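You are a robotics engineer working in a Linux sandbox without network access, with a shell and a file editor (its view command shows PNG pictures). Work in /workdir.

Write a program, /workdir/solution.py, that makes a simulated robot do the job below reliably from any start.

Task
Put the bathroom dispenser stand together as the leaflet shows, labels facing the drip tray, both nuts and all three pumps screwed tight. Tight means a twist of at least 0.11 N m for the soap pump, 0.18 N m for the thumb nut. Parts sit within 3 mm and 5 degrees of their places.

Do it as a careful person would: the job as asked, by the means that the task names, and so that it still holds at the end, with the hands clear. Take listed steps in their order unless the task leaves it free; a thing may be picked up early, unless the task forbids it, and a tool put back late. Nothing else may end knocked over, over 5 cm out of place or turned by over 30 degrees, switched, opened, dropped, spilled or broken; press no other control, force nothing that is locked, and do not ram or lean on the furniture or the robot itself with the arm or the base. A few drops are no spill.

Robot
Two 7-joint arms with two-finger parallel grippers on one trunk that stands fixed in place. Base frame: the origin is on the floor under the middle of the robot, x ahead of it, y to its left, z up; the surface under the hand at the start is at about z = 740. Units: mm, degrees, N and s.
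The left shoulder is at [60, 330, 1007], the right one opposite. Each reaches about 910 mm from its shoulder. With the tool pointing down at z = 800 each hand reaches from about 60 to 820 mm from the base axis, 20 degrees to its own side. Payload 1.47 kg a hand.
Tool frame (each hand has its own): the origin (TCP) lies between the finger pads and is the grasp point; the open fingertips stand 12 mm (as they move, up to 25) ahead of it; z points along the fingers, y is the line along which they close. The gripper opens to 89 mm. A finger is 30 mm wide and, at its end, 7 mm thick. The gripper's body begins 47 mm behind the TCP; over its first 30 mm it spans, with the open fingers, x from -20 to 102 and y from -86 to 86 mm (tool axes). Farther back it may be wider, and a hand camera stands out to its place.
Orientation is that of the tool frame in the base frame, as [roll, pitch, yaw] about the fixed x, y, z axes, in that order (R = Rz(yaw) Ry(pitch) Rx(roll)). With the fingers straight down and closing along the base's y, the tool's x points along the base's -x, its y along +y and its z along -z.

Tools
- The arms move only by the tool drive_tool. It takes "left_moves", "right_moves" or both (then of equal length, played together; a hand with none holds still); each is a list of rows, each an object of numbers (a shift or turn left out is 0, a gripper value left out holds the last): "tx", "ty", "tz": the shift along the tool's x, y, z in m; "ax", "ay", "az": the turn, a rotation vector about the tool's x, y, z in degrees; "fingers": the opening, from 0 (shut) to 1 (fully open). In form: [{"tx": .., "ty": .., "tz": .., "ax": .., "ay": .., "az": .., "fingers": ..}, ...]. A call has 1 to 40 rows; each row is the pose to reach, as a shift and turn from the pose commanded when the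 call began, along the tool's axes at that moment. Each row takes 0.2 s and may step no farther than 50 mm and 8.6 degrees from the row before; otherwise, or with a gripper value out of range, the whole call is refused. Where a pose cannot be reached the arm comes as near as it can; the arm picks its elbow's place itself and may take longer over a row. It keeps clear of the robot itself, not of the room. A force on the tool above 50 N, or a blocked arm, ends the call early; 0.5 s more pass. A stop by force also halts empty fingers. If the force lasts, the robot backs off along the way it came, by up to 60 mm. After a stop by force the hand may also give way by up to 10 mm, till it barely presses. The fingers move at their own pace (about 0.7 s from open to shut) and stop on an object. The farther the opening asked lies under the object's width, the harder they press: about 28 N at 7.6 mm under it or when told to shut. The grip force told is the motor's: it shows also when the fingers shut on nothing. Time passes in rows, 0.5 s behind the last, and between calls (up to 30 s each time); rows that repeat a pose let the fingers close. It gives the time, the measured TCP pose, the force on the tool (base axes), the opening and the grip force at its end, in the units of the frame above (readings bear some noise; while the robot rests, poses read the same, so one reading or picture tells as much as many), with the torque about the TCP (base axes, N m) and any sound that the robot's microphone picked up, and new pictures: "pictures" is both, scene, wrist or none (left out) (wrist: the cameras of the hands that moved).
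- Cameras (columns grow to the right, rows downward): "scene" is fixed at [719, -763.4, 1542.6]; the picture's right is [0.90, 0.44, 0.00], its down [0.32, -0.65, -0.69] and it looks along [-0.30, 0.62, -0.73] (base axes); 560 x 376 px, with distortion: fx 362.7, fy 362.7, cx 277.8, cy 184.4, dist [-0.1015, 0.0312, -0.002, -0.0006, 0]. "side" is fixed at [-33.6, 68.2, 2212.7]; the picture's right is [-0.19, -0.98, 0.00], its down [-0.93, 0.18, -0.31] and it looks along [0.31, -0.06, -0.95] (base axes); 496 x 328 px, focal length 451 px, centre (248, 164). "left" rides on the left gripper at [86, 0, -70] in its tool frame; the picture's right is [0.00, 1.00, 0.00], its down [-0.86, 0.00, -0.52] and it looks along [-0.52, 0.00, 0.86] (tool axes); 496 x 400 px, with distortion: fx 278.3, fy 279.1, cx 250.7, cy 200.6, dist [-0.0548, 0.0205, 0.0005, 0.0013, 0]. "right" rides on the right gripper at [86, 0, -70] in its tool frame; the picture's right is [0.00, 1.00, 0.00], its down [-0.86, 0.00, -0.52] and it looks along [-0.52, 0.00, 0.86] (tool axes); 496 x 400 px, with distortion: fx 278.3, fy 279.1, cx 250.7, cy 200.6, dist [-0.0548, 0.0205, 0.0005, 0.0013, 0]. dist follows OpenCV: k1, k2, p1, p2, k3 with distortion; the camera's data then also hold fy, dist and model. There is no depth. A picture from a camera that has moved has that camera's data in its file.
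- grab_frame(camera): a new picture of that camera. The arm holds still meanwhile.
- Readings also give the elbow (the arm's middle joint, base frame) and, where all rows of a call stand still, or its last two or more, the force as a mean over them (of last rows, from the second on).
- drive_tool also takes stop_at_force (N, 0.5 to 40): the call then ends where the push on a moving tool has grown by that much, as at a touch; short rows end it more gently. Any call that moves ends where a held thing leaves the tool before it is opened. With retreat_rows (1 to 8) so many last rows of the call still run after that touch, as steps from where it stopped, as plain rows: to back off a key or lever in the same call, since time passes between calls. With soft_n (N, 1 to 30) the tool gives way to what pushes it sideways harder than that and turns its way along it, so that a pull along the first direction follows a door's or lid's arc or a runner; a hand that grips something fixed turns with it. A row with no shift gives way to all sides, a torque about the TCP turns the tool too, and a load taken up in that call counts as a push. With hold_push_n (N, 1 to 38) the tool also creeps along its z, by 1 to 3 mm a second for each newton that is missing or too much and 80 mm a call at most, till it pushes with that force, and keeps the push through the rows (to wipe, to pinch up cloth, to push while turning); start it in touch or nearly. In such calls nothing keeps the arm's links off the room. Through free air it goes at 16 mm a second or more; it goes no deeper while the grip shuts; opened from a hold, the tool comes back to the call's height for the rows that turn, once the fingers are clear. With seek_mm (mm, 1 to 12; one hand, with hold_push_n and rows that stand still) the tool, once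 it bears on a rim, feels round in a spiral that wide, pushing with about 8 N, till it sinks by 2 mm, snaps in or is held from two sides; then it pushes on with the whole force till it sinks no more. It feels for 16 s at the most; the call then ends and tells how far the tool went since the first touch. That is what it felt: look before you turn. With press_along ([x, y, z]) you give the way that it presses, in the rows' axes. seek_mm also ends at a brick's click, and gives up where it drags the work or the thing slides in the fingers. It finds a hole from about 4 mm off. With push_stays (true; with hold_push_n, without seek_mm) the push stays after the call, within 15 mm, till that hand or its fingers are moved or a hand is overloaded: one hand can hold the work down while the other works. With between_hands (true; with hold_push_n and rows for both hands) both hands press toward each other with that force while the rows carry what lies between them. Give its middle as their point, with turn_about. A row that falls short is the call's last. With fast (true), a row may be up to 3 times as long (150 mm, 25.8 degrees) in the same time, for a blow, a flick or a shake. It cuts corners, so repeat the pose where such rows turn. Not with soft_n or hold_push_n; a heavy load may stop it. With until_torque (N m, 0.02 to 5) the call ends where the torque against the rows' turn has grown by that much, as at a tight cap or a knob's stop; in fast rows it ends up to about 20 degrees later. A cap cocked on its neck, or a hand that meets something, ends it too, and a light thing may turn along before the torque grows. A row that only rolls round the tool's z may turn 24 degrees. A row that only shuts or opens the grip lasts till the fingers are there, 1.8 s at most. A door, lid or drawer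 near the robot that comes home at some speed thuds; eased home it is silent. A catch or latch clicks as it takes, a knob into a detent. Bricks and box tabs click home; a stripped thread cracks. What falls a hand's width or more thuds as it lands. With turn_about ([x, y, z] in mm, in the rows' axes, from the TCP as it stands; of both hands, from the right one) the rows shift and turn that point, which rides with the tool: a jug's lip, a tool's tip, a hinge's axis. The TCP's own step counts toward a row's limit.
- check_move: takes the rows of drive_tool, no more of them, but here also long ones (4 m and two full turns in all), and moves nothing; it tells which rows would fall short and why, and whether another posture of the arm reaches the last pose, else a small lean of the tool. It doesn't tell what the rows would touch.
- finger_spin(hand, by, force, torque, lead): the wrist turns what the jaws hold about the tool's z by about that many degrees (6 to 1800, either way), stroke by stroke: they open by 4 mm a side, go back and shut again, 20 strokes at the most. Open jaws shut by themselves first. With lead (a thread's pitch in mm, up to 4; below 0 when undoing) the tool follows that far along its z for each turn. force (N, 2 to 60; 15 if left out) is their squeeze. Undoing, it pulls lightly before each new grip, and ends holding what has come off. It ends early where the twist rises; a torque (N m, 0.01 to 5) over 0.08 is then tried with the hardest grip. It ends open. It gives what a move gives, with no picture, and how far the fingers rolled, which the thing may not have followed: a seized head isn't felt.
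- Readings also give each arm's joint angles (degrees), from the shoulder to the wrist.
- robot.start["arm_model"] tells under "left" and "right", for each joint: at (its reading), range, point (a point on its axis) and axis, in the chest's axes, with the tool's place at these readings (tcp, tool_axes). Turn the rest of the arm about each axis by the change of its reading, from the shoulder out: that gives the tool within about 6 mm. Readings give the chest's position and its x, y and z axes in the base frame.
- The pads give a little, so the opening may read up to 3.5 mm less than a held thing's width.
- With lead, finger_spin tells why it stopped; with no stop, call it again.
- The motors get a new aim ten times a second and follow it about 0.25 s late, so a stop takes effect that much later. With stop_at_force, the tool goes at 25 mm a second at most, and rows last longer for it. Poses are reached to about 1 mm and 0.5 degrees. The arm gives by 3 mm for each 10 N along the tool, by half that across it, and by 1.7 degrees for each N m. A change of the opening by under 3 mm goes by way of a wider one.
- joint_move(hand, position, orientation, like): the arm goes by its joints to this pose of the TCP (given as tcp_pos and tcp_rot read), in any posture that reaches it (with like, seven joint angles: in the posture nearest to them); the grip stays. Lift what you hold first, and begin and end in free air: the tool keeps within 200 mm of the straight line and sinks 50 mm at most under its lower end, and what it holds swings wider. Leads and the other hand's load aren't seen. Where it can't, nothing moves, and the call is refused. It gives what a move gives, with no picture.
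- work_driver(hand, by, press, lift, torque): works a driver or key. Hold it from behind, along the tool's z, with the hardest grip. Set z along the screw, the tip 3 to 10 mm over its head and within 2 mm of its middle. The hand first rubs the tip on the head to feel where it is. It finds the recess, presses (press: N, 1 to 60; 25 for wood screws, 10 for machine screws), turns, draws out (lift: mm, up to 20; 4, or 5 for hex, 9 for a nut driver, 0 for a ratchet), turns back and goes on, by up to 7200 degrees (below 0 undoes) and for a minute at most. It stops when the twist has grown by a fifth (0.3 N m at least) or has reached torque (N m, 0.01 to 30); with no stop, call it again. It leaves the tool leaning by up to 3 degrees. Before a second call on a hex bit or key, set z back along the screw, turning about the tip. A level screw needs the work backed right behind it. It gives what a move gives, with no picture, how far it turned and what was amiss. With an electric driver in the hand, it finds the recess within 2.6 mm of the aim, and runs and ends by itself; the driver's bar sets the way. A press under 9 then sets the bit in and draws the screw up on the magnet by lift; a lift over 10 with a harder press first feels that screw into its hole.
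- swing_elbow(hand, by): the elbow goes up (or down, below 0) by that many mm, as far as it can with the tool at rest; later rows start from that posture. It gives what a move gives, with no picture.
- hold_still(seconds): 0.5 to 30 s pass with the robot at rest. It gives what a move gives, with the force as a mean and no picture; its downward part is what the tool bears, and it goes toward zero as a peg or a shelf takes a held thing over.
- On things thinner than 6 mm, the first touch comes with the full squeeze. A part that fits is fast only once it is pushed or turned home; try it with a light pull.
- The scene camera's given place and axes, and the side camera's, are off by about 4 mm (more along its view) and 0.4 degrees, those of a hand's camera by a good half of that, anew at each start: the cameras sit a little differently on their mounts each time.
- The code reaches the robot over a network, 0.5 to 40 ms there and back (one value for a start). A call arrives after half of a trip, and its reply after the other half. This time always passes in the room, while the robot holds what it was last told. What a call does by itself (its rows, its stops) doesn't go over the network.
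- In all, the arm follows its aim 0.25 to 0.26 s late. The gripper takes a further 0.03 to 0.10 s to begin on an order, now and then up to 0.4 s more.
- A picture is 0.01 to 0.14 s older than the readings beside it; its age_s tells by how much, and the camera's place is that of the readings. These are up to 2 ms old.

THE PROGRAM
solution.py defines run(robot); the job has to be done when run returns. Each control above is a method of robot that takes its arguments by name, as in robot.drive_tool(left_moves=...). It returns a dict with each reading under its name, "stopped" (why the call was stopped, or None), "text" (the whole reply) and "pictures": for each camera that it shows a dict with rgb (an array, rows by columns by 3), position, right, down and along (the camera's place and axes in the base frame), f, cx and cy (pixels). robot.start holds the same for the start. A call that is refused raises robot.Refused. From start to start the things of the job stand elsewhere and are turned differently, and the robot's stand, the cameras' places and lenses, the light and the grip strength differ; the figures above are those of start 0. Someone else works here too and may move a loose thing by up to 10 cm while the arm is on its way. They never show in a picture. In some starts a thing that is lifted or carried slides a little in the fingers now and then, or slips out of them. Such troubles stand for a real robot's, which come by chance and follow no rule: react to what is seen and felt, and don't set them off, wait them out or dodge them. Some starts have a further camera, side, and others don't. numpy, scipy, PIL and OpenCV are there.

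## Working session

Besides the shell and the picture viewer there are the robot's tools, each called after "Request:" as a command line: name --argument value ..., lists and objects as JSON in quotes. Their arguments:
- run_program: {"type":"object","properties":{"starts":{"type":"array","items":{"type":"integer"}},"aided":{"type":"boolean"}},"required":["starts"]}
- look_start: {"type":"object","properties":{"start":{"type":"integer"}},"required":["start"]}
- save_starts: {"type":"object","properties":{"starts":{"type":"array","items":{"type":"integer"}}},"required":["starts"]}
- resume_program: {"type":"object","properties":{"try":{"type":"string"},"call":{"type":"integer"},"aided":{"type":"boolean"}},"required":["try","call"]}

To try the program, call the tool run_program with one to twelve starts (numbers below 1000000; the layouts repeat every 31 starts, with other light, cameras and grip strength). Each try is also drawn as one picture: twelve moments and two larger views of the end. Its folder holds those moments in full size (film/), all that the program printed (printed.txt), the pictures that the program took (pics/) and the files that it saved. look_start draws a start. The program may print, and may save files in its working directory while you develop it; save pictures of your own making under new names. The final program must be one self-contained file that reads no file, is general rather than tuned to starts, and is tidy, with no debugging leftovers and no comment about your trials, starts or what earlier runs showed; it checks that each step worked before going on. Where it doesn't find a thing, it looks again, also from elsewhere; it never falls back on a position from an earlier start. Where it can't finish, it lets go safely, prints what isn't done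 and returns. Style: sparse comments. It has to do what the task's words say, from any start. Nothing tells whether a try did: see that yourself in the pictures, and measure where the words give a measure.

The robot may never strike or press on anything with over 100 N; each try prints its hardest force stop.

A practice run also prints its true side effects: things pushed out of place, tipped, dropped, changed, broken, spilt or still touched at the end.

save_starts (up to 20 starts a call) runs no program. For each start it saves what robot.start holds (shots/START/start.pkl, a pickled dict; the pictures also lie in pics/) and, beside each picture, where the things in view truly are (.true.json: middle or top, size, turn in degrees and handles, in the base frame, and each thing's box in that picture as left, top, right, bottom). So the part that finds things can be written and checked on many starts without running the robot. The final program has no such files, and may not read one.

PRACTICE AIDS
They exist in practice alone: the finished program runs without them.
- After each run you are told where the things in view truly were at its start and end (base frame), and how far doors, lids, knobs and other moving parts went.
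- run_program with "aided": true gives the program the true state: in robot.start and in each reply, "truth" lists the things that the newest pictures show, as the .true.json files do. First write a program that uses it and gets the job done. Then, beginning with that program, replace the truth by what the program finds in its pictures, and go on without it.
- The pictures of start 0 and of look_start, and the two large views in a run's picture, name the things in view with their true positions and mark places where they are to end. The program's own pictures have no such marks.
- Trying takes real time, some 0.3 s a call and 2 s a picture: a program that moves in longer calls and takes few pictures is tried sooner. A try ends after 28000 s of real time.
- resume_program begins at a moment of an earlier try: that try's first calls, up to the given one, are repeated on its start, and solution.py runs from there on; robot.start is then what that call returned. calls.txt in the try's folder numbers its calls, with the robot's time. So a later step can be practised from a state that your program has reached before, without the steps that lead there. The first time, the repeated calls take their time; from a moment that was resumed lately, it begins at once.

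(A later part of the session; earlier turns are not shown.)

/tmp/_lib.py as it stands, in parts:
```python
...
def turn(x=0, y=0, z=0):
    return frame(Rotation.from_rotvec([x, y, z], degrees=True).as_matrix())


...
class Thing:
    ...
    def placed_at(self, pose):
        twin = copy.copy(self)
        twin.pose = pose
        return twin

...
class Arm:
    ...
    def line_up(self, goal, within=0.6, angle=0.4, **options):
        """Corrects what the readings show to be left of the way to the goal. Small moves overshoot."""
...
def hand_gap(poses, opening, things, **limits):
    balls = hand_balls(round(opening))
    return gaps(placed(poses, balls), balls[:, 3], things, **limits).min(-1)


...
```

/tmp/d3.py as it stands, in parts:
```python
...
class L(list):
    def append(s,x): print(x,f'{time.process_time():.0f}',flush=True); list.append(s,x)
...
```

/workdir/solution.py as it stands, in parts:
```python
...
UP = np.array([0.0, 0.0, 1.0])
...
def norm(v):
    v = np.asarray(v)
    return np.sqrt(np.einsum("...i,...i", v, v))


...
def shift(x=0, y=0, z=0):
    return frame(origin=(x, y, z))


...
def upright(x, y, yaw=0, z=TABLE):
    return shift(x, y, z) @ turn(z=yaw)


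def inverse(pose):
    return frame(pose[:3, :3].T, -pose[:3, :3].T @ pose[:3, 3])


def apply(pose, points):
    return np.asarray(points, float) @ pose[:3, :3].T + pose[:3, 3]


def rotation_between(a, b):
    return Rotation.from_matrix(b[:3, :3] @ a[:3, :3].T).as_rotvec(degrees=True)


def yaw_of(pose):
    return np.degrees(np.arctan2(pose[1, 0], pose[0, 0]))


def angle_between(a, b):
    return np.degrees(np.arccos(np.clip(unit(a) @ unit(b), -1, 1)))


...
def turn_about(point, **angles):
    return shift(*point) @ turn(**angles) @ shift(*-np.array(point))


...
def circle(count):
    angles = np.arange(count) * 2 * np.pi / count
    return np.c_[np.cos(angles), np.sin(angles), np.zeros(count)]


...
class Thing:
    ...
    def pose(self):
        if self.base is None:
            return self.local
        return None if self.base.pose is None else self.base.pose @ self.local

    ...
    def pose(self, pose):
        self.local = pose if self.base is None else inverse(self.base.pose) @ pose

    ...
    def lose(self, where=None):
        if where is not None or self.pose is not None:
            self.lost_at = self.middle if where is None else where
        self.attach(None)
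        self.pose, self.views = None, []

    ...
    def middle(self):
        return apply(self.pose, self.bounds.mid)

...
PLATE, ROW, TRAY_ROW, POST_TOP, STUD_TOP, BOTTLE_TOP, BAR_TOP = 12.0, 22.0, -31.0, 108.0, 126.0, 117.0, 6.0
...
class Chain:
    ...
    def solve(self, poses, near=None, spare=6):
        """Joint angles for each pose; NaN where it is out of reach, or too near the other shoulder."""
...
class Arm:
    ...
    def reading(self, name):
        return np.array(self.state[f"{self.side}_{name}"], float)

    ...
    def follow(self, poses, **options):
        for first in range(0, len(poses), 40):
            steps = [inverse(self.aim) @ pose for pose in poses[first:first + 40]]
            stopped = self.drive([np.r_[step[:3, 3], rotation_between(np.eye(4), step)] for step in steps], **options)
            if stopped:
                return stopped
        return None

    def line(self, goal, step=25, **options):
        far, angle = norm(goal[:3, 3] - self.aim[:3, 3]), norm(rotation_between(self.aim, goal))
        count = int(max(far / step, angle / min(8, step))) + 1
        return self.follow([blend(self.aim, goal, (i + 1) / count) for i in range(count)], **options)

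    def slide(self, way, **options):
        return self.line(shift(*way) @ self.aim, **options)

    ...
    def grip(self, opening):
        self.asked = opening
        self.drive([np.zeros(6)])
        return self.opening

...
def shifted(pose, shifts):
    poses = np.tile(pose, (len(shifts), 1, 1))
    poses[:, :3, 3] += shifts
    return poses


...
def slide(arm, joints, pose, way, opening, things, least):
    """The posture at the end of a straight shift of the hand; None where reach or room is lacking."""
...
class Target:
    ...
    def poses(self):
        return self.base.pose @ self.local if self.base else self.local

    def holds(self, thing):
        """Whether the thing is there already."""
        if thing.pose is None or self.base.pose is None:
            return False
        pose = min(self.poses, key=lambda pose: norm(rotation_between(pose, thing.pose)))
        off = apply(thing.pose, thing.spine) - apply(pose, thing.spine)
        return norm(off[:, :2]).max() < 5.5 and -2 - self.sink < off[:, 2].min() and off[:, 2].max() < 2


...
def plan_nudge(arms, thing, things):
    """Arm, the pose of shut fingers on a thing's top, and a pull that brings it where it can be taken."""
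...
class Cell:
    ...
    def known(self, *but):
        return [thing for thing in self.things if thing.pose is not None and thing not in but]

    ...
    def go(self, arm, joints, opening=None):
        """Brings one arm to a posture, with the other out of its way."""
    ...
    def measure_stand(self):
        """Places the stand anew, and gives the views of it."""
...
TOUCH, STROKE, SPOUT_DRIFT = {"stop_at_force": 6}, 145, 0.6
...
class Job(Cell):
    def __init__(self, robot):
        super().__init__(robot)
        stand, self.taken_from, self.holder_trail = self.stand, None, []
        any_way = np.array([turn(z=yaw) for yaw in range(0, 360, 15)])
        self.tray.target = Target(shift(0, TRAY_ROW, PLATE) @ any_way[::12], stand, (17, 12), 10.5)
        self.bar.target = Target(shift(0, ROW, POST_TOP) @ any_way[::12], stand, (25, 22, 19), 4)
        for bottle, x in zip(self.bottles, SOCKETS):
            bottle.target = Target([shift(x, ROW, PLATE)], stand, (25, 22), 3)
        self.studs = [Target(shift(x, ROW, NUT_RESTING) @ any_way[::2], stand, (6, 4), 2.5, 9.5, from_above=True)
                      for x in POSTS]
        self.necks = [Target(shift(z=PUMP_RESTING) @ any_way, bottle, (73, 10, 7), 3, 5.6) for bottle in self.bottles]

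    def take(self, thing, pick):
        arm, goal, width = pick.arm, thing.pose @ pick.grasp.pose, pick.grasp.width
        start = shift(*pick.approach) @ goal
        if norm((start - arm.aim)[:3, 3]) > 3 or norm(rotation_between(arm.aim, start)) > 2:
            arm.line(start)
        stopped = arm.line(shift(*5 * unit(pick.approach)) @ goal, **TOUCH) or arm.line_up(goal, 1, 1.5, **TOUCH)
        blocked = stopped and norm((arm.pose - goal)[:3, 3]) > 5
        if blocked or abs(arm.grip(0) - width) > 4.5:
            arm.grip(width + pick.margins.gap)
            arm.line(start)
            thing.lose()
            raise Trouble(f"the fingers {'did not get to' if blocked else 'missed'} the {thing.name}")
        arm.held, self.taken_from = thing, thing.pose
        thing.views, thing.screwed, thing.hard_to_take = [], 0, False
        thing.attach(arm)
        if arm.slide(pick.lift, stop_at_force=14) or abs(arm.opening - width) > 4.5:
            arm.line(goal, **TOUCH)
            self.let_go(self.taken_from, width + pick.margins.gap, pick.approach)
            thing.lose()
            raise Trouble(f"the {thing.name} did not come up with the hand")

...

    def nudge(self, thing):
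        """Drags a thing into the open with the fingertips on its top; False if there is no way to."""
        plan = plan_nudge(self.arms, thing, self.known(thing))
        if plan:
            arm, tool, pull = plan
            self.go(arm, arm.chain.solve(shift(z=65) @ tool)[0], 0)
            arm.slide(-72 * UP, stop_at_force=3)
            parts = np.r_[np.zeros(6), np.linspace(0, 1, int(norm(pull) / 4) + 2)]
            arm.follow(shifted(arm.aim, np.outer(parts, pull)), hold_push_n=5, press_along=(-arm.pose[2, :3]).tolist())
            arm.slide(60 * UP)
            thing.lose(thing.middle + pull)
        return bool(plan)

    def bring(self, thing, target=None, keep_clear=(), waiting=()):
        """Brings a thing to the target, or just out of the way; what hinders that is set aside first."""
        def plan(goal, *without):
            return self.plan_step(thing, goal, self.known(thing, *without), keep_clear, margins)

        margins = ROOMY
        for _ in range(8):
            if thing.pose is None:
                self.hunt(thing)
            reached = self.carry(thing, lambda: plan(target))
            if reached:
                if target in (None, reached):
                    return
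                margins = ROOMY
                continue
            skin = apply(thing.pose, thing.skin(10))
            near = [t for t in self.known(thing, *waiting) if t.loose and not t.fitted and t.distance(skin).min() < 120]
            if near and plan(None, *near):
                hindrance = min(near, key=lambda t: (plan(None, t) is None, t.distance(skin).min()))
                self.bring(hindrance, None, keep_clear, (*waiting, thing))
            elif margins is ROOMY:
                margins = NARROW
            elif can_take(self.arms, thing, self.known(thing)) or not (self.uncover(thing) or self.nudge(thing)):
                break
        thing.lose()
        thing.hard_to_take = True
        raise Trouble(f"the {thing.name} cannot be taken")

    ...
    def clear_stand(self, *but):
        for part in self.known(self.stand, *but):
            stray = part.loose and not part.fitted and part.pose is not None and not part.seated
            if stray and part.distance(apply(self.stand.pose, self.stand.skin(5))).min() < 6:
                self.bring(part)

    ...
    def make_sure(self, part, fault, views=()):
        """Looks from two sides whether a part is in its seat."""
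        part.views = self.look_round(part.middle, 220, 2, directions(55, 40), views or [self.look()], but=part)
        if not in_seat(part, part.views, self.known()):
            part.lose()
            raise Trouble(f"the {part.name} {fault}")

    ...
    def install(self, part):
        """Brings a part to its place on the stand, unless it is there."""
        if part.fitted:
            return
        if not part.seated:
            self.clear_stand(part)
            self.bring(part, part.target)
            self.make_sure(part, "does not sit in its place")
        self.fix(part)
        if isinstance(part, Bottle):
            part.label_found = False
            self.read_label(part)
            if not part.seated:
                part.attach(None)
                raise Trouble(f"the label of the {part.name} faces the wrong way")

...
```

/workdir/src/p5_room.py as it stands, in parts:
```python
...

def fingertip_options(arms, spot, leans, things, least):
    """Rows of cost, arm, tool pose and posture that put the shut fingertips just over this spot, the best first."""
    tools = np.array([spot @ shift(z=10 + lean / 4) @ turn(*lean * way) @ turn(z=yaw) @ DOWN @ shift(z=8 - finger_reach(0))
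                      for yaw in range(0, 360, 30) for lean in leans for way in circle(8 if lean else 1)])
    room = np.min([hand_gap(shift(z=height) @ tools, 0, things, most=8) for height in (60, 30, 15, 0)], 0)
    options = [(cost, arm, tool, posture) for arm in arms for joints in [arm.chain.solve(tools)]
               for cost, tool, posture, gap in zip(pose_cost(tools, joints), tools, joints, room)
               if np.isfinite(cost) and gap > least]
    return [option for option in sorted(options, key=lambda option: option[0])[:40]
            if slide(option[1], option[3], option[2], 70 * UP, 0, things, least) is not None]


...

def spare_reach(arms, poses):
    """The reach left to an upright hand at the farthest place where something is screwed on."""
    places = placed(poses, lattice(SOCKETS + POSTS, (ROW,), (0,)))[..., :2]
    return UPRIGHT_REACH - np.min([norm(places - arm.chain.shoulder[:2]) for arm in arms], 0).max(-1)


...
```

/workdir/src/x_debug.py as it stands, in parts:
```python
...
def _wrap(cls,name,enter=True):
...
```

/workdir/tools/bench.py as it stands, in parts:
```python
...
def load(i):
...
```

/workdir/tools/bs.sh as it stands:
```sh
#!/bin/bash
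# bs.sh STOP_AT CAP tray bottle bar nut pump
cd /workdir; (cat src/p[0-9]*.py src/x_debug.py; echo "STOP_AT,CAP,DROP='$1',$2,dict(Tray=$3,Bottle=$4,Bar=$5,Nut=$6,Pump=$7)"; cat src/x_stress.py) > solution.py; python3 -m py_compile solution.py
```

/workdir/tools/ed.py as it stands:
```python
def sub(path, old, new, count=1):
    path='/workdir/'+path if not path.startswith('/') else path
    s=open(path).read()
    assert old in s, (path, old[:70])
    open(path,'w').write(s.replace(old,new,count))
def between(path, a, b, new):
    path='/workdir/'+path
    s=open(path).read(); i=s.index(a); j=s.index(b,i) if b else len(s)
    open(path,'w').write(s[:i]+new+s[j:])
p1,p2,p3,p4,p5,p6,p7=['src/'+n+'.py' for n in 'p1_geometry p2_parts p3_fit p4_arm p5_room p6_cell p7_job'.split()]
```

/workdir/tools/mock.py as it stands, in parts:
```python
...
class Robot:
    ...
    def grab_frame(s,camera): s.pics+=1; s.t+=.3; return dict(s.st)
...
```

```bash
cd /workdir; cp -r src old/src_043; python3 - <<'EOF'
import sys; sys.path.insert(0,'tools')
from ed import *
between(p7, '    def nudge(self, thing):', '    def bring(self', '''    def rub(self, arm, tool, path):
        """Presses the shut fingertips on what lies at this pose of theirs, and moves them by these shifts."""
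        self.go(arm, arm.chain.solve(shift(z=65) @ tool)[0], 0)
        arm.slide(-72 * UP, stop_at_force=3)
        arm.follow(shifted(arm.aim, np.r_[np.zeros((6, 3)), path]), hold_push_n=5, press_along=(-arm.pose[2, :3]).tolist())
        arm.slide(60 * UP)

    def nudge(self, thing):
        """Drags a thing into the open with the fingertips on its top; False if there is no way to."""
        plan = plan_nudge(self.arms, thing, self.known(thing))
        if plan:
            arm, tool, pull = plan
            self.rub(arm, tool, np.linspace(0, pull, int(norm(pull) / 4) + 2))
            thing.lose(thing.middle + pull)
        return bool(plan)

    def ease_tray_in(self):
        """Moves a tray that lies on the rim of its recess round, so that it drops in; False if that is no use."""
        tray = self.tray
        if tray.pose is None or self.tray_easings % 3 == 2:
            self.tray_easings = 0
            return False
        seat = tray.target.nearest(tray)
        off = apply(seat, tray.spine) - apply(tray.pose, tray.spine)
        top = upright(*tray.middle[:2], yaw_of(seat), tray.middle[2] + 3)
        options = norm(off).max() < 15 and fingertip_options(self.arms, top, range(0, 60, 10), self.known(tray), 2)
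        if options:
            _, arm, tool, _ = options[0]
            pull = off.mean(0) * [1, 1, 0]
            self.rub(arm, tool, np.r_[np.linspace(0, pull, 5), pull + 2 * circle(10), pull + 3.5 * circle(14), [pull] * 3])
            tray.pose, self.tray_easings = seat, self.tray_easings + 1
        return bool(options)

''')
sub(p7, "self.tray_easings % 3 == 2", "self.tray_easings == 2")
sub(p7, "stand, self.taken_from, self.holder_trail = self.stand, None, []", "stand, self.taken_from, self.holder_trail, self.tray_easings = self.stand, None, [], 0")
sub(p7, '''        if not part.seated:
            self.clear_stand(part)
            self.bring(part, part.target)
            self.make_sure(part, "does not sit in its place")
''', '''        if part is self.tray and self.ease_tray_in():
            self.make_sure(part, "did not drop into its recess", self.measure_stand())
        elif not part.seated:
            self.clear_stand(part)
            self.bring(part, part.target)
            self.make_sure(part, "does not sit in its place")
''')
sub(p7, "blocked = stopped and norm((arm.pose - goal)[:3, 3]) > 5", "blocked = stopped and norm((arm.pose - goal)[:3, 3]) > (7.5 if thing is self.tray else 5)")
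sub(p5, '''    def holds(self, thing):
''', '''    def nearest(self, thing):
        return min(self.poses, key=lambda pose: norm(rotation_between(pose, thing.pose)))

    def holds(self, thing):
''')
sub(p5, '''        pose = min(self.poses, key=lambda pose: norm(rotation_between(pose, thing.pose)))
        off = apply(thing.pose, thing.spine) - apply(pose, thing.spine)
''', '''        off = apply(thing.pose, thing.spine) - apply(self.nearest(thing), thing.spine)
''')
EOF
cat > src/x_tray.py <<'EOF'

def run(robot):
    np.set_printoptions(suppress=True, precision=1, linewidth=200)
    job = Job(robot)
    arm = job.busy = [a for a in job.arms if 25 < a.opening < 40][0]
    arm.asked = 0
    def show(tag):
        r = robot.grab_frame(camera='scene')
        for t in r['truth']:
            for thing in (job.stand, job.tray, *job.bottles):
                if thing.name in t['name']:
                    thing.pose = upright(*t['centre'][:2], t['yaw'], t['centre'][2] - t['size'][2] / 2)
                    thing.tilt = t['tilt']
        local = inverse(job.stand.pose) @ job.tray.pose
        print(tag, 'tray', local[:3, 3] - (0, TRAY_ROW, PLATE), round(yaw_of(local)), job.tray.tilt, 'stand', job.stand.pose[:3, 3], round(yaw_of(job.stand.pose)))
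    show('start')
    dx, dy, yaw, lean = CASE
    arm.slide(9 * UP)
    c = job.tray.middle
    arm.line(shift(*job.stand.pose[:3, :3] @ (dx, dy, 0)) @ turn_about(c, z=yaw) @ arm.aim)
    arm.slide(-20 * UP, step=4, **TOUCH)
    arm.grip(42); arm.slide(60 * UP); show('dropped')
    global fingertip_options
    fo = fingertip_options
    fingertip_options = lambda a, s, l, t, m: fo(a, s, [lean], t, m)
    send = arm.send
    def loud(*a, **k):
        r = send(*a, **k); print('   ', k.keys(), arm.pose[:3, 3], arm.reading('ft_force'), r and r[:60]); return r
    arm.send = loud
    print(job.ease_tray_in()); show('eased')
EOF
cat > tools/bt.sh <<'EOF'
#!/bin/bash
cd /workdir; (cat src/p[0-9]*.py; echo "CASE=$1"; cat src/x_tray.py) > solution.py; python3 -m py_compile solution.py
EOF
chmod +x tools/bt.sh; tools/bt.sh 0,-4.5,0,0
```

```text
(no output)
```

Request:
resume_program --try "044_start2009" --call 55 --aided true

```text
start 2009: the program ran to its end; ended at 138 s after 12 calls; force stops 0; side effects: none; picture: runs/046_start2009/film.png
truly, at the start (base frame, mm): dispenser stand middle [498.0, -10.0, 803.0], turned 105.0 degrees; shampoo bottle middle [405.0, 211.0, 798.0], turned 97.0 degrees; conditioner bottle middle [699.0, 102.0, 798.0], turned -34.0 degrees; body wash bottle middle [704.0, -146.0, 798.0], turned 51.0 degrees; lock bar middle [654.0, 311.0, 757.0], turned -113.0 degrees; drip tray middle [531.0, -406.0, 748.0], turned -115.0 degrees; soap pump middle [604.0, -436.0, 758.0], turned -135.0 degrees; soap pump middle [656.0, -486.0, 758.0], turned -34.0 degrees; soap pump middle [538.0, -291.0, 790.0], turned -54.0 degrees; thumb nut middle [487.0, -259.0, 749.0], turned 80.0 degrees; thumb nut middle [438.0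, -308.0, 749.0], turned 94.0 degrees
truly, at the end (base frame, mm): dispenser stand middle [498.0, -10.0, 803.0], turned 105.0 degrees; shampoo bottle middle [405.0, 211.0, 798.0], turned 97.0 degrees; conditioner bottle middle [699.0, 102.0, 798.0], turned -34.0 degrees; body wash bottle middle [704.0, -146.0, 798.0], turned 51.0 degrees; lock bar middle [654.0, 311.0, 757.0], turned -113.0 degrees; drip tray middle [535.0, -1.0, 763.0], turned -75.0 degrees; soap pump middle [604.0, -436.0, 758.0], turned -135.0 degrees; soap pump middle [656.0, -486.0, 758.0], turned -34.0 degrees; soap pump middle [538.0, -291.0, 790.0], turned -54.0 degrees; thumb nut middle [487.0, -259.0, 749.0], turned 80.0 degrees; thumb nut middle [438.0, -308.0, 749.0], turned 94.0 degrees; bar rest middle [654.0, 311.0, 747.0], turned -113.0 degrees; leaflet middle [923.0, 179.0, 873.0], turned -95.0 degrees; pump holder middle [701.0, -390.0, 779.0], turned -90.0 degrees
start tray [ 0.9 -0.3 13. ] -179 0 stand [498. -10. 740.] 105
dropped tray [ 0.3 -6.4  3. ] 180 10 stand [498. -10. 740.] 105
    dict_keys([]) [533.6   0.3 859. ] [ 0.1 -0.1 -0.7] None
    dict_keys(['stop_at_force']) [533.8   1.4 790. ] [-0.2 -0.1  0.8] stopped in row 3 (right hand): the force on the tool changed
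    dict_keys(['hold_push_n', 'press_along']) [529.3  -0.7 784.7] [ 0.4 -1.6  5.6] None
    dict_keys([]) [527.   -1.1 842.1] [ 0.3  0.  -0.1] None
True
eased tray [-0.9 -7.1  3. ] 180 10 stand [498. -10. 740.] 105
```

```bash
cd /workdir; cp old/solution_043.py solution.py
```

```text
(no output)
```

```bash
cd /workdir; python3 - <<'EOF'
import sys; sys.path.insert(0,'tools')
from ed import *
s=open('old/src_043/p7_job.py').read()
nudge=s[s.index('    def nudge(self, thing):'):s.index('    def bring(self')]
between(p7, '    def rub(self, arm', '    def bring(self', nudge+'''    def push_tray_in(self):
        """Pushes the tray off the rim of its recess; False if it lies elsewhere, or if two pushes have not helped."""
        tray = self.tray
        plan = tray.pose is not None and self.tray_pushes < 2 and plan_push(self.arms, tray, self.known(tray))
        self.tray_pushes = self.tray_pushes + 1 if plan else 0
        if plan:
            arm, tool, push = plan
            self.go(arm, arm.chain.solve(shift(z=65) @ tool)[0], 0)
            if not (arm.line(tool, **TOUCH) or arm.line_up(tool, 1, 1.5, **TOUCH)):
                arm.slide(push, step=3, **TOUCH)
                arm.line(tool)
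            arm.slide(65 * UP)
            tray.pose = tray.target.nearest(tray)
        return bool(plan)

''')
sub(p7, "self.tray_easings", "self.tray_pushes")
sub(p7, "self.ease_tray_in()", "self.push_tray_in()")
sub(p5, "def fingertip_options(arms, spot, leans, things, least):", "def fingertip_options(arms, spot, leans, things, least, yaws=range(0, 360, 30)):")
sub(p5, "for yaw in range(0, 360, 30) for lean in leans for way", "for yaw in yaws for lean in leans for way")
sub(p5, "def spare_reach(arms, poses):", '''def plan_push(arms, tray, things):
    """Arm, the pose of shut fingers edge-on beside a tray that is nearly home, and the push that brings it there."""
    seated, stand = tray.placed_at(tray.target.nearest(tray)), tray.target.base.pose
    off = (tray.middle - seated.middle) @ stand[:3, :3]
    if norm(tray.corners - seated.corners).max() > 16 or off[1] > 2.5:
        return None
    side = turn(z=-90 if abs(off[0]) < max(3, -off[1]) else 180 * (off[0] < 0))
    out, travels = side[:3, 0], np.arange(0, 60, 0.5)
    spot = stand @ shift(0, TRAY_ROW, PLATE + 9) @ side @ shift(np.abs(out) @ tray.bounds.half + max(0, off @ out) + 24)
    for _, arm, tool, joints in fingertip_options(arms, spot, range(0, 60, 10), things + [tray], 3, (0, 180)):
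        pushes = np.outer(travels, -spot[:3, 0])
        push = pushes[np.argmax(hand_gap(shifted(tool, pushes), 0, [seated]) < 0)]
        if push.any() and slide(arm, joints, tool, push, 0, things, 3) is not None:
            return arm, tool, push
    return None


def spare_reach(arms, poses):''')
sub('src/x_tray.py', "lambda a, s, l, t, m: fo(a, s, [lean], t, m)", "lambda a, s, l, *m: fo(a, s, [lean], *m)")
sub('src/x_tray.py', "ease_tray_in", "push_tray_in")
EOF
tools/bt.sh 0,-4.5,0,0
```

```text
(no output)
```

Request:
resume_program --try "044_start2009" --call 55 --aided true

```text
start 2009: the program ran to its end; ended at 134 s after 14 calls; force stops 0; side effects: none; picture: runs/047_start2009/film.png
truly, at the start (base frame, mm): dispenser stand middle [498.0, -10.0, 803.0], turned 105.0 degrees; shampoo bottle middle [405.0, 211.0, 798.0], turned 97.0 degrees; conditioner bottle middle [699.0, 102.0, 798.0], turned -34.0 degrees; body wash bottle middle [704.0, -146.0, 798.0], turned 51.0 degrees; lock bar middle [654.0, 311.0, 757.0], turned -113.0 degrees; drip tray middle [531.0, -406.0, 748.0], turned -115.0 degrees; soap pump middle [604.0, -436.0, 758.0], turned -135.0 degrees; soap pump middle [656.0, -486.0, 758.0], turned -34.0 degrees; soap pump middle [538.0, -291.0, 790.0], turned -54.0 degrees; thumb nut middle [487.0, -259.0, 749.0], turned 80.0 degrees; thumb nut middle [438.0, -308.0, 749.0], turned 94.0 degrees
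truly, at the end (base frame, mm): dispenser stand middle [498.0, -10.0, 803.0], turned 105.0 degrees; shampoo bottle middle [405.0, 211.0, 798.0], turned 97.0 degrees; conditioner bottle middle [699.0, 102.0, 798.0], turned -34.0 degrees; body wash bottle middle [704.0, -146.0, 798.0], turned 51.0 degrees; lock bar middle [654.0, 311.0, 757.0], turned -113.0 degrees; drip tray middle [526.0, -2.0, 760.0], turned -75.0 degrees; soap pump middle [604.0, -436.0, 758.0], turned -135.0 degrees; soap pump middle [656.0, -486.0, 758.0], turned -34.0 degrees; soap pump middle [538.0, -291.0, 790.0], turned -54.0 degrees; thumb nut middle [487.0, -259.0, 749.0], turned 80.0 degrees; thumb nut middle [438.0, -308.0, 749.0], turned 94.0 degrees; bar rest middle [654.0, 311.0, 747.0], turned -113.0 degrees; leaflet middle [923.0, 179.0, 873.0], turned -95.0 degrees; pump holder middle [701.0, -390.0, 779.0], turned -90.0 degrees
start tray [ 0.9 -0.3 13. ] -179 0 stand [498. -10. 740.] 105
dropped tray [ 0.3 -6.4  3. ] 179 10 stand [498. -10. 740.] 105
    dict_keys([]) [572.9   8.6 851.5] [ 0.2  0.2 -0.1] None
    dict_keys(['stop_at_force']) [572.8  11.4 786.9] [0.9 0.  0.1] None
    dict_keys(['stop_at_force']) [573.4   9.9 788.1] [-0.1  0.1 -1. ] None
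    dict_keys(['stop_at_force']) [558.7   5.2 787.9] [-0.6 -0.3  0.3] None
    dict_keys([]) [572.5   9.2 787. ] [-0.6  0.   0.1] None
    dict_keys([]) [572.    9.2 852.7] [ 0.3 -0.1 -0.1] None
True
eased tray [0.5 1.9 0. ] 180 0 stand [498. -10. 740.] 105
```

```bash
cd /workdir; tools/bt.sh 6,0,0,0
```

```text
(no output)
```

Request:
resume_program --try "044_start2009" --call 55 --aided true

```text
start 2009: the program ran to its end; ended at 124 s after 8 calls; force stops 0; side effects: none; picture: runs/048_start2009/film.png
truly, at the start (base frame, mm): dispenser stand middle [498.0, -10.0, 803.0], turned 105.0 degrees; shampoo bottle middle [405.0, 211.0, 798.0], turned 97.0 degrees; conditioner bottle middle [699.0, 102.0, 798.0], turned -34.0 degrees; body wash bottle middle [704.0, -146.0, 798.0], turned 51.0 degrees; lock bar middle [654.0, 311.0, 757.0], turned -113.0 degrees; drip tray middle [531.0, -406.0, 748.0], turned -115.0 degrees; soap pump middle [604.0, -436.0, 758.0], turned -135.0 degrees; soap pump middle [656.0, -486.0, 758.0], turned -34.0 degrees; soap pump middle [538.0, -291.0, 790.0], turned -54.0 degrees; thumb nut middle [487.0, -259.0, 749.0], turned 80.0 degrees; thumb nut middle [438.0, -308.0, 749.0], turned 94.0 degrees
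truly, at the end (base frame, mm): dispenser stand middle [498.0, -10.0, 803.0], turned 105.0 degrees; shampoo bottle middle [405.0, 211.0, 798.0], turned 97.0 degrees; conditioner bottle middle [699.0, 102.0, 798.0], turned -34.0 degrees; body wash bottle middle [704.0, -146.0, 798.0], turned 51.0 degrees; lock bar middle [654.0, 311.0, 757.0], turned -113.0 degrees; drip tray middle [528.0, 4.0, 765.0], turned -74.0 degrees; soap pump middle [604.0, -436.0, 758.0], turned -135.0 degrees; soap pump middle [656.0, -486.0, 758.0], turned -34.0 degrees; soap pump middle [538.0, -291.0, 790.0], turned -54.0 degrees; thumb nut middle [487.0, -259.0, 749.0], turned 80.0 degrees; thumb nut middle [438.0, -308.0, 749.0], turned 94.0 degrees; bar rest middle [654.0, 311.0, 747.0], turned -113.0 degrees; leaflet middle [923.0, 179.0, 873.0], turned -95.0 degrees
start tray [ 0.9 -0.3 13. ] -179 0 stand [498. -10. 740.] 105
dropped tray [ 5.8 -1.6  5. ] -179 0 stand [498. -10. 740.] 105
False
eased tray [ 5.8 -1.6  5. ] -179 0 stand [498. -10. 740.] 105
```

```bash
cd /workdir; tools/bt.sh 0,-3,-2.5,30
```

```text
(no output)
```

Request:
resume_program --try "044_start2009" --call 55 --aided true

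```text
start 2009: the program ran to its end; ended at 136 s after 14 calls; force stops 0; side effects: none; picture: runs/049_start2009/film.png
truly, at the start (base frame, mm): dispenser stand middle [498.0, -10.0, 803.0], turned 105.0 degrees; shampoo bottle middle [405.0, 211.0, 798.0], turned 97.0 degrees; conditioner bottle middle [699.0, 102.0, 798.0], turned -34.0 degrees; body wash bottle middle [704.0, -146.0, 798.0], turned 51.0 degrees; lock bar middle [654.0, 311.0, 757.0], turned -113.0 degrees; drip tray middle [531.0, -406.0, 748.0], turned -115.0 degrees; soap pump middle [604.0, -436.0, 758.0], turned -135.0 degrees; soap pump middle [656.0, -486.0, 758.0], turned -34.0 degrees; soap pump middle [538.0, -291.0, 790.0], turned -54.0 degrees; thumb nut middle [487.0, -259.0, 749.0], turned 80.0 degrees; thumb nut middle [438.0, -308.0, 749.0], turned 94.0 degrees
truly, at the end (base frame, mm): dispenser stand middle [498.0, -10.0, 803.0], turned 105.0 degrees; shampoo bottle middle [405.0, 211.0, 798.0], turned 97.0 degrees; conditioner bottle middle [699.0, 102.0, 798.0], turned -34.0 degrees; body wash bottle middle [704.0, -146.0, 798.0], turned 51.0 degrees; lock bar middle [654.0, 311.0, 757.0], turned -113.0 degrees; drip tray middle [526.0, -3.0, 760.0], turned -75.0 degrees; soap pump middle [604.0, -436.0, 758.0], turned -135.0 degrees; soap pump middle [656.0, -486.0, 758.0], turned -34.0 degrees; soap pump middle [538.0, -291.0, 790.0], turned -54.0 degrees; thumb nut middle [487.0, -259.0, 749.0], turned 80.0 degrees; thumb nut middle [438.0, -308.0, 749.0], turned 94.0 degrees; bar rest middle [654.0, 311.0, 747.0], turned -113.0 degrees; leaflet middle [923.0, 179.0, 873.0], turned -95.0 degrees; pump holder middle [701.0, -390.0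, 779.0], turned -90.0 degrees
start tray [ 0.9 -0.3 13. ] -179 0 stand [498. -10. 740.] 105
dropped tray [-0.4 -9.3  4. ] -178 10 stand [498. -10. 740.] 105
    dict_keys([]) [568.1  14.7 856.9] [ 0.8 -1.  -0.1] None
    dict_keys(['stop_at_force']) [568.5  16.1 792.3] [ 0.6  0.  -0.1] None
    dict_keys(['stop_at_force']) [569.5  14.8 792.3] [ 0.1  0.  -0.8] None
    dict_keys(['stop_at_force']) [548.3   8.9 792.6] [-0.2 -0.8  0.2] None
    dict_keys([]) [568.2  14.2 792.2] [0.2 0.6 0. ] None
    dict_keys([]) [568.5  14.  858.7] [ 0.   0.3 -0.5] None
True
eased tray [-0.5  2.1  0. ] 180 0 stand [498. -10. 740.] 105
```

```bash
cd /workdir; cp old/solution_043.py solution.py; cat tools/mock.py | head -60; ls shots | head -40
```

```text
# kinematic mock: perception replaced by truth; usage: mock.py layouts...
exec(open('/workdir/tools/dev.py').read())
exec([l for l in open('/workdir/src/x_lab.py') if l.startswith('ARM_MODEL')][0])
import re,traceback,warnings; warnings.simplefilter('ignore')
VERB=os.environ.get('V')
def layout(n):
    T={}
    for f in glob.glob(f'/workdir/shots/{n}/pics/*.true.json'):
        for t in json.load(open(f))['things']: T[(t['name'],tuple(t['centre']))]=t
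    for d in glob.glob(f'/workdir/runs/018_start{n}'):
        for t in truths(d):
            if t['name'] in('leaflet','pump holder'): T[(t['name'],tuple(t['centre']))]=t
    return list(T.values())
class Refused(Exception): pass
class FakeView:
    def __init__(s,p,m,tool,*a): s.eye=apply(tool,CAMERA[:3,3])
    def sees(s,p,b): return np.ones(len(p),bool)
class Robot:
    Refused=Refused
    def __init__(s):
        s.st={'chest axes':np.eye(3),'chest position':[0,0,1007],'arm_model':ARM_MODEL,'stopped':None,'pictures':{'left':0,'right':0}}
        s.t=0;s.calls=0;s.pics=0;s.ch={};s.P={};s.turned=0;s.worst=(99,)
        for h in('left','right'):
            s.ch[h]=Chain(ARM_MODEL[h],shift(z=1007)); s.set(h,np.array(ARM_MODEL[h]['at'])); s.st[h+'_grip_width']=89; s.st[h+'_ft_force']=[0,0,0]; s.st[h+'_torque']=[0,0,.3]
        s.start=dict(s.st)
    def set(s,h,q,P=None):
        P=s.ch[h].forward(q[None])[0] if P is None else P; s.P[h]=P
        s.st.update({h+'_tcp_pos':P[:3,3].copy(),h+'_tcp_rot':Rotation.from_matrix(P[:3,:3]).as_euler('xyz',degrees=True),h+'_joint angles':q})
    def grab_frame(s,camera): s.pics+=1; s.t+=.3; return dict(s.st)
    def joint_move(s,hand,position,orientation,like): s.set(hand,np.array(like)); s.t+=4; return dict(s.st)
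    def drive_tool(s,left_moves=None,right_moves=None,**o):
        h='left' if left_moves else 'right'; P0=prev=s.P[h]; s.calls+=1; s.t+=.5; s.st['stopped']=None
        for r in left_moves or right_moves:
            P=P0@shift(r['tx']*1e3,r['ty']*1e3,r['tz']*1e3)@turn(r['ax'],r['ay'],r['az']); d=inverse(prev)@P; a=rotation_between(np.eye(4),d)
            if norm(d[:3,3])>50 or norm(a)>(24 if norm(a[:2])+norm(d[:3,3])<1e-6 else 8.6): raise RuntimeError(f'row too long {d[:3,3]} {a}')
            q=s.ch[h].solve(P,s.st[h+'_joint angles'],spare=0)[0]
            if np.isnan(q[0]) or np.abs(q-s.st[h+'_joint angles']).max()>30: print('   IK jump',q.round(),s.st[h+'_joint angles'].round()); q=s.st[h+'_joint angles'] if np.isnan(q[0]) else q
            s.t+=max(.2,norm(d[:3,3])/25*('stop_at_force' in o)); s.set(h,q,P); prev=P
            w=r['fingers']*89; w=max(w,s.width) if w==0 and s.st[h+'_grip_width']>0 and (len(left_moves or right_moves)==1 or s.shut) else w
            if abs(w-s.st[h+'_grip_width'])>1: s.t+=.8
            s.shut=r['fingers']==0 and w>0; s.st[h+'_grip_width']=w
            if o.get('stop_at_force')==6 and s.shut and s.lowering and r is (left_moves or right_moves)[-1] and len(left_moves or right_moves)>1 and norm(d[:3,3])<4.1 and (prev@d)[2,3]<prev[2,3]: s.st['stopped']='touch'
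            if 'until_torque' in o and 'hold_push_n' in o:
                s.turned+=a[2]
                if s.turned>s.need: s.st['stopped']='tight'; break
        return dict(s.st)
    width=0;shut=False;lowering=True
View=FakeView
fit=best_fit=settle=support=in_seat=lambda *a,**k:.8
calibrate=lambda *a,**k:None
Cell.check_stand=lambda *a:None
spout_turns=lambda *a:[]
Job.in_hand=lambda *a:True
def find_label(b,k):
    b.label_found=any(unit(v.eye-b.middle)@-b.pose[:3,1]>.3 for v in b.views) or len(b.views)>15; return -b.pose[None,:3,1]
def search(thing,*a,**k):
    thing.pose=thing.truth if thing.pose is None else thing.pose; return 0 if thing.pose is None else .8
search_fallen=search; Cell.spot.__defaults__=(search,1.0)
_lose=Thing.lose
def lose(t,where=None):
0
1
10
1000
11
12
13
14
15
16
17
18
19
2
20
21
22
23
24
25
26
27
28
29
3
30
31
32
33
39
4
5
5000
56
6
62
7
8
9
```

```bash
cd /workdir; cmp solution.py old/solution_043.py && echo same; export OMP_NUM_THREADS=1 OPENBLAS_NUM_THREADS=1; python3 - <<'EOF'
import sys; sys.path.insert(0,'tools')
from ed import *
sub(p5, "0, [seated]) < 0)]", "0, [seated]) < 1)]")
EOF
cat src/p[0-9]*.py > /tmp/new.py; cat > /tmp/t.py <<'EOF'
exec(open('/tmp/new.py').read())
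import pickle, json, glob, time
np.set_printoptions(suppress=True, precision=1)
class R: pass
for n in (0,3,8,14,25):
    r=R(); r.start=pickle.load(open(f'/workdir/shots/{n}/start.pkl','rb'))
    j=Job(r)
    T=[t for f in glob.glob(f'/workdir/shots/{n}/pics/*.true.json') for t in json.load(open(f))['things'] if 'stand' in t['name']][0]
    j.stand.pose=upright(min(T['centre'][0],560),T['centre'][1],T['yaw'],740)
    out=[]
    for full in (0,1):
        if full:
            for b in j.bottles+[j.bar]: b.pose=b.target.poses[0]
            for p,k in zip(j.pumps,j.necks): p.pose=k.poses[0]
        for d in ((0,-3,3),(6,-1,5),(-6,0,5)):
            j.tray.pose=j.tray.target.poses[0]@shift(*d)@turn(z=180*(n%2)); t=time.time()
            p=plan_push(j.arms,j.tray,j.known(j.tray))
            out.append(p and (p[0].side[0],round(angle_between(p[1][:3,2],-UP)),(p[2]@j.stand.pose[:3,:3]).round().tolist()[:2]))
    print(n,T['yaw'],out,round(time.time()-t,1))
EOF
timeout 100 python3 /tmp/t.py; diff old/solution_043.py /tmp/new.py; awk 'length>125' /tmp/new.py
```

```text
same
0 -164.0 [('r', 0, [-0.0, 12.0]), ('r', 20, [-16.0, -0.0]), ('r', 20, [16.0, -0.0]), ('r', 10, [-0.0, 12.0]), ('r', 20, [-16.0, -0.0]), ('l', 20, [16.0, -0.0])] 0.3
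3 -87.0 [('r', 0, [-0.0, 11.0]), ('r', 20, [-16.0, 0.0]), ('l', 20, [16.0, -0.0]), ('r', 10, [-0.0, 11.0]), ('l', 20, [-15.0, 0.0]), ('r', 20, [15.0, -0.0])] 0.3
8 158.0 [('r', 0, [-0.0, 11.0]), ('r', 20, [-15.0, -0.0]), ('l', 20, [16.0, -0.0]), ('r', 10, [-0.0, 11.0]), ('r', 20, [-15.0, -0.0]), ('l', 20, [15.0, -0.0])] 0.2
14 -96.0 [('r', 0, [-0.0, 12.0]), ('r', 20, [-16.0, -0.0]), ('r', 20, [16.0, -0.0]), ('r', 10, [-0.0, 12.0]), ('l', 20, [-16.0, 0.0]), ('r', 20, [16.0, -0.0])] 0.3
25 105.0 [('r', 0, [-0.0, 11.0]), ('r', 20, [-16.0, 0.0]), ('r', 20, [24.0, -0.0]), ('r', 10, [-0.0, 12.0]), ('l', 20, [-16.0, -0.0]), ('r', 20, [16.0, -0.0])] 0.2
1340a1341,1343
>     def nearest(self, thing):
>         return min(self.poses, key=lambda pose: norm(rotation_between(pose, thing.pose)))
> 
1345,1346c1348
<         pose = min(self.poses, key=lambda pose: norm(rotation_between(pose, thing.pose)))
<         off = apply(thing.pose, thing.spine) - apply(pose, thing.spine)
---
>         off = apply(thing.pose, thing.spine) - apply(self.nearest(thing), thing.spine)
1510c1512
< def fingertip_options(arms, spot, leans, things, least):
---
> def fingertip_options(arms, spot, leans, things, least, yaws=range(0, 360, 30)):
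1513c1515
<                       for yaw in range(0, 360, 30) for lean in leans for way in circle(8 if lean else 1)])
---
>                       for yaw in yaws for lean in leans for way in circle(8 if lean else 1)])
1562a1565,1581
> def plan_push(arms, tray, things):
>     """Arm, the pose of shut fingers edge-on beside a tray that is nearly home, and the push that brings it there."""
>     seated, stand = tray.placed_at(tray.target.nearest(tray)), tray.target.base.pose
>     off = (tray.middle - seated.middle) @ stand[:3, :3]
>     if norm(tray.corners - seated.corners).max() > 16 or off[1] > 2.5:
>         return None
>     side = turn(z=-90 if abs(off[0]) < max(3, -off[1]) else 180 * (off[0] < 0))
>     out, travels = side[:3, 0], np.arange(0, 60, 0.5)
>     spot = stand @ shift(0, TRAY_ROW, PLATE + 9) @ side @ shift(np.abs(out) @ tray.bounds.half + max(0, off @ out) + 24)
>     for _, arm, tool, joints in fingertip_options(arms, spot, range(0, 60, 10), things + [tray], 3, (0, 180)):
>         pushes = np.outer(travels, -spot[:3, 0])
>         push = pushes[np.argmax(hand_gap(shifted(tool, pushes), 0, [seated]) < 1)]
>         if push.any() and slide(arm, joints, tool, push, 0, things, 3) is not None:
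>             return arm, tool, push
>     return None
> 
> 
1886c1905
<         stand, self.taken_from, self.holder_trail = self.stand, None, []
---
>         stand, self.taken_from, self.holder_trail, self.tray_pushes = self.stand, None, [], 0
1902c1921
<         blocked = stopped and norm((arm.pose - goal)[:3, 3]) > 5
---
>         blocked = stopped and norm((arm.pose - goal)[:3, 3]) > (7.5 if thing is self.tray else 5)
2080a2100,2114
>     def push_tray_in(self):
>         """Pushes the tray off the rim of its recess; False if it lies elsewhere, or if two pushes have not helped."""
>         tray = self.tray
>         plan = tray.pose is not None and self.tray_pushes < 2 and plan_push(self.arms, tray, self.known(tray))
>         self.tray_pushes = self.tray_pushes + 1 if plan else 0
>         if plan:
>             arm, tool, push = plan
>             self.go(arm, arm.chain.solve(shift(z=65) @ tool)[0], 0)
>             if not (arm.line(tool, **TOUCH) or arm.line_up(tool, 1, 1.5, **TOUCH)):
>                 arm.slide(push, step=3, **TOUCH)
>                 arm.line(tool)
>             arm.slide(65 * UP)
>             tray.pose = tray.target.nearest(tray)
>         return bool(plan)
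> 
2218c2252,2254
<         if not part.seated:
---
>         if part is self.tray and self.push_tray_in():
>             self.make_sure(part, "did not drop into its recess", self.measure_stand())
>         elif not part.seated:
```

```bash
cd /workdir; tools/bs.sh shampoo 330 0 0 0 0 0; cat >> solution.py <<'EOF'
_low=Job.lower; _once=[]
def _lw(self,goal,*a):
    if self.held is self.tray and len(a[0])==2 and not _once:
        _once.append(1); d=(0,-3.5,0) if abs(self.stand.pose[0,3]-498)<3 and abs(self.stand.pose[1,3]+10)<3 else (6,0,0)
        print('misplace',d); goal=shift(*self.stand.pose[:3,:3]@d)@goal
    return _low(self,goal,*a)
Job.lower=_lw
_wrap(Job,'push_tray_in')
EOF
```

```text
(no output)
```

Request:
run_program --starts '[2009,230]' --aided true

```text
start 2009: the program ran to its end; ended at 173 s after 82 calls; force stops 0; side effects: none; picture: runs/050_start2009/film.png
truly, at the start (base frame, mm): dispenser stand middle [498.0, -10.0, 803.0], turned 105.0 degrees; shampoo bottle middle [405.0, 211.0, 798.0], turned 97.0 degrees; conditioner bottle middle [699.0, 102.0, 798.0], turned -34.0 degrees; body wash bottle middle [704.0, -146.0, 798.0], turned 51.0 degrees; lock bar middle [654.0, 311.0, 757.0], turned -113.0 degrees; drip tray middle [531.0, -406.0, 748.0], turned -115.0 degrees; soap pump middle [604.0, -436.0, 758.0], turned -135.0 degrees; soap pump middle [656.0, -486.0, 758.0], turned -34.0 degrees; soap pump middle [538.0, -291.0, 790.0], turned -54.0 degrees; thumb nut middle [487.0, -259.0, 749.0], turned 80.0 degrees; thumb nut middle [438.0, -308.0, 749.0], turned 94.0 degrees
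truly, at the end (base frame, mm): dispenser stand middle [498.0, -10.0, 803.0], turned 105.0 degrees; shampoo bottle middle [405.0, 211.0, 798.0], turned 97.0 degrees; conditioner bottle middle [699.0, 102.0, 798.0], turned -34.0 degrees; body wash bottle middle [704.0, -146.0, 798.0], turned 51.0 degrees; lock bar middle [654.0, 311.0, 757.0], turned -113.0 degrees; drip tray middle [526.0, -2.0, 760.0], turned -75.0 degrees; soap pump middle [604.0, -436.0, 758.0], turned -135.0 degrees; soap pump middle [656.0, -486.0, 758.0], turned -34.0 degrees; soap pump middle [538.0, -291.0, 790.0], turned -54.0 degrees; thumb nut middle [487.0, -259.0, 749.0], turned 80.0 degrees; thumb nut middle [438.0, -308.0, 749.0], turned 94.0 degrees
misplace (0, -3.5, 0)
the drip tray does not sit in its place
g0:89 i35:32 r56:17 i68:28 t173

start 230: the program ran to its end; ended at 190 s after 89 calls; force stops 0; side effects: none; picture: runs/050_start230/film.png
truly, at the start (base frame, mm): dispenser stand middle [518.0, 25.0, 803.0], turned -149.0 degrees; shampoo bottle middle [524.0, 349.0, 798.0], turned 11.0 degrees; conditioner bottle middle [497.0, 437.0, 798.0], turned 91.0 degrees; body wash bottle middle [761.0, 88.0, 798.0], turned 126.0 degrees; lock bar middle [605.0, 303.0, 757.0], turned -91.0 degrees; drip tray middle [476.0, -202.0, 748.0], turned -92.0 degrees; soap pump middle [722.0, -282.0, 758.0], turned -47.0 degrees; soap pump middle [496.0, -369.0, 758.0], turned 164.0 degrees; soap pump middle [572.0, -251.0, 758.0], turned 4.0 degrees; thumb nut middle [852.0, -296.0, 749.0], turned 108.0 degrees; thumb nut middle [415.0, -166.0, 749.0], turned -15.0 degrees; pump holder middle [652.0, -266.0, 779.0], turned -88.0 degrees
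truly, at the end (base frame, mm): dispenser stand middle [518.0, 25.0, 803.0], turned -149.0 degrees; shampoo bottle middle [524.0, 349.0, 798.0], turned 11.0 degrees; conditioner bottle middle [497.0, 437.0, 798.0], turned 91.0 degrees; body wash bottle middle [761.0, 88.0, 798.0], turned 126.0 degrees; lock bar middle [605.0, 303.0, 757.0], turned -91.0 degrees; drip tray middle [503.0, 51.0, 760.0], turned -149.0 degrees; soap pump middle [722.0, -282.0, 758.0], turned -47.0 degrees; soap pump middle [496.0, -369.0, 758.0], turned 164.0 degrees; soap pump middle [572.0, -251.0, 758.0], turned 4.0 degrees; thumb nut middle [852.0, -296.0, 749.0], turned 108.0 degrees; thumb nut middle [415.0, -166.0, 749.0], turned -15.0 degrees
misplace (6, 0, 0)
the drip tray does not sit in its place
g0:88 i35:32 r56:26 i74:37 t190
```

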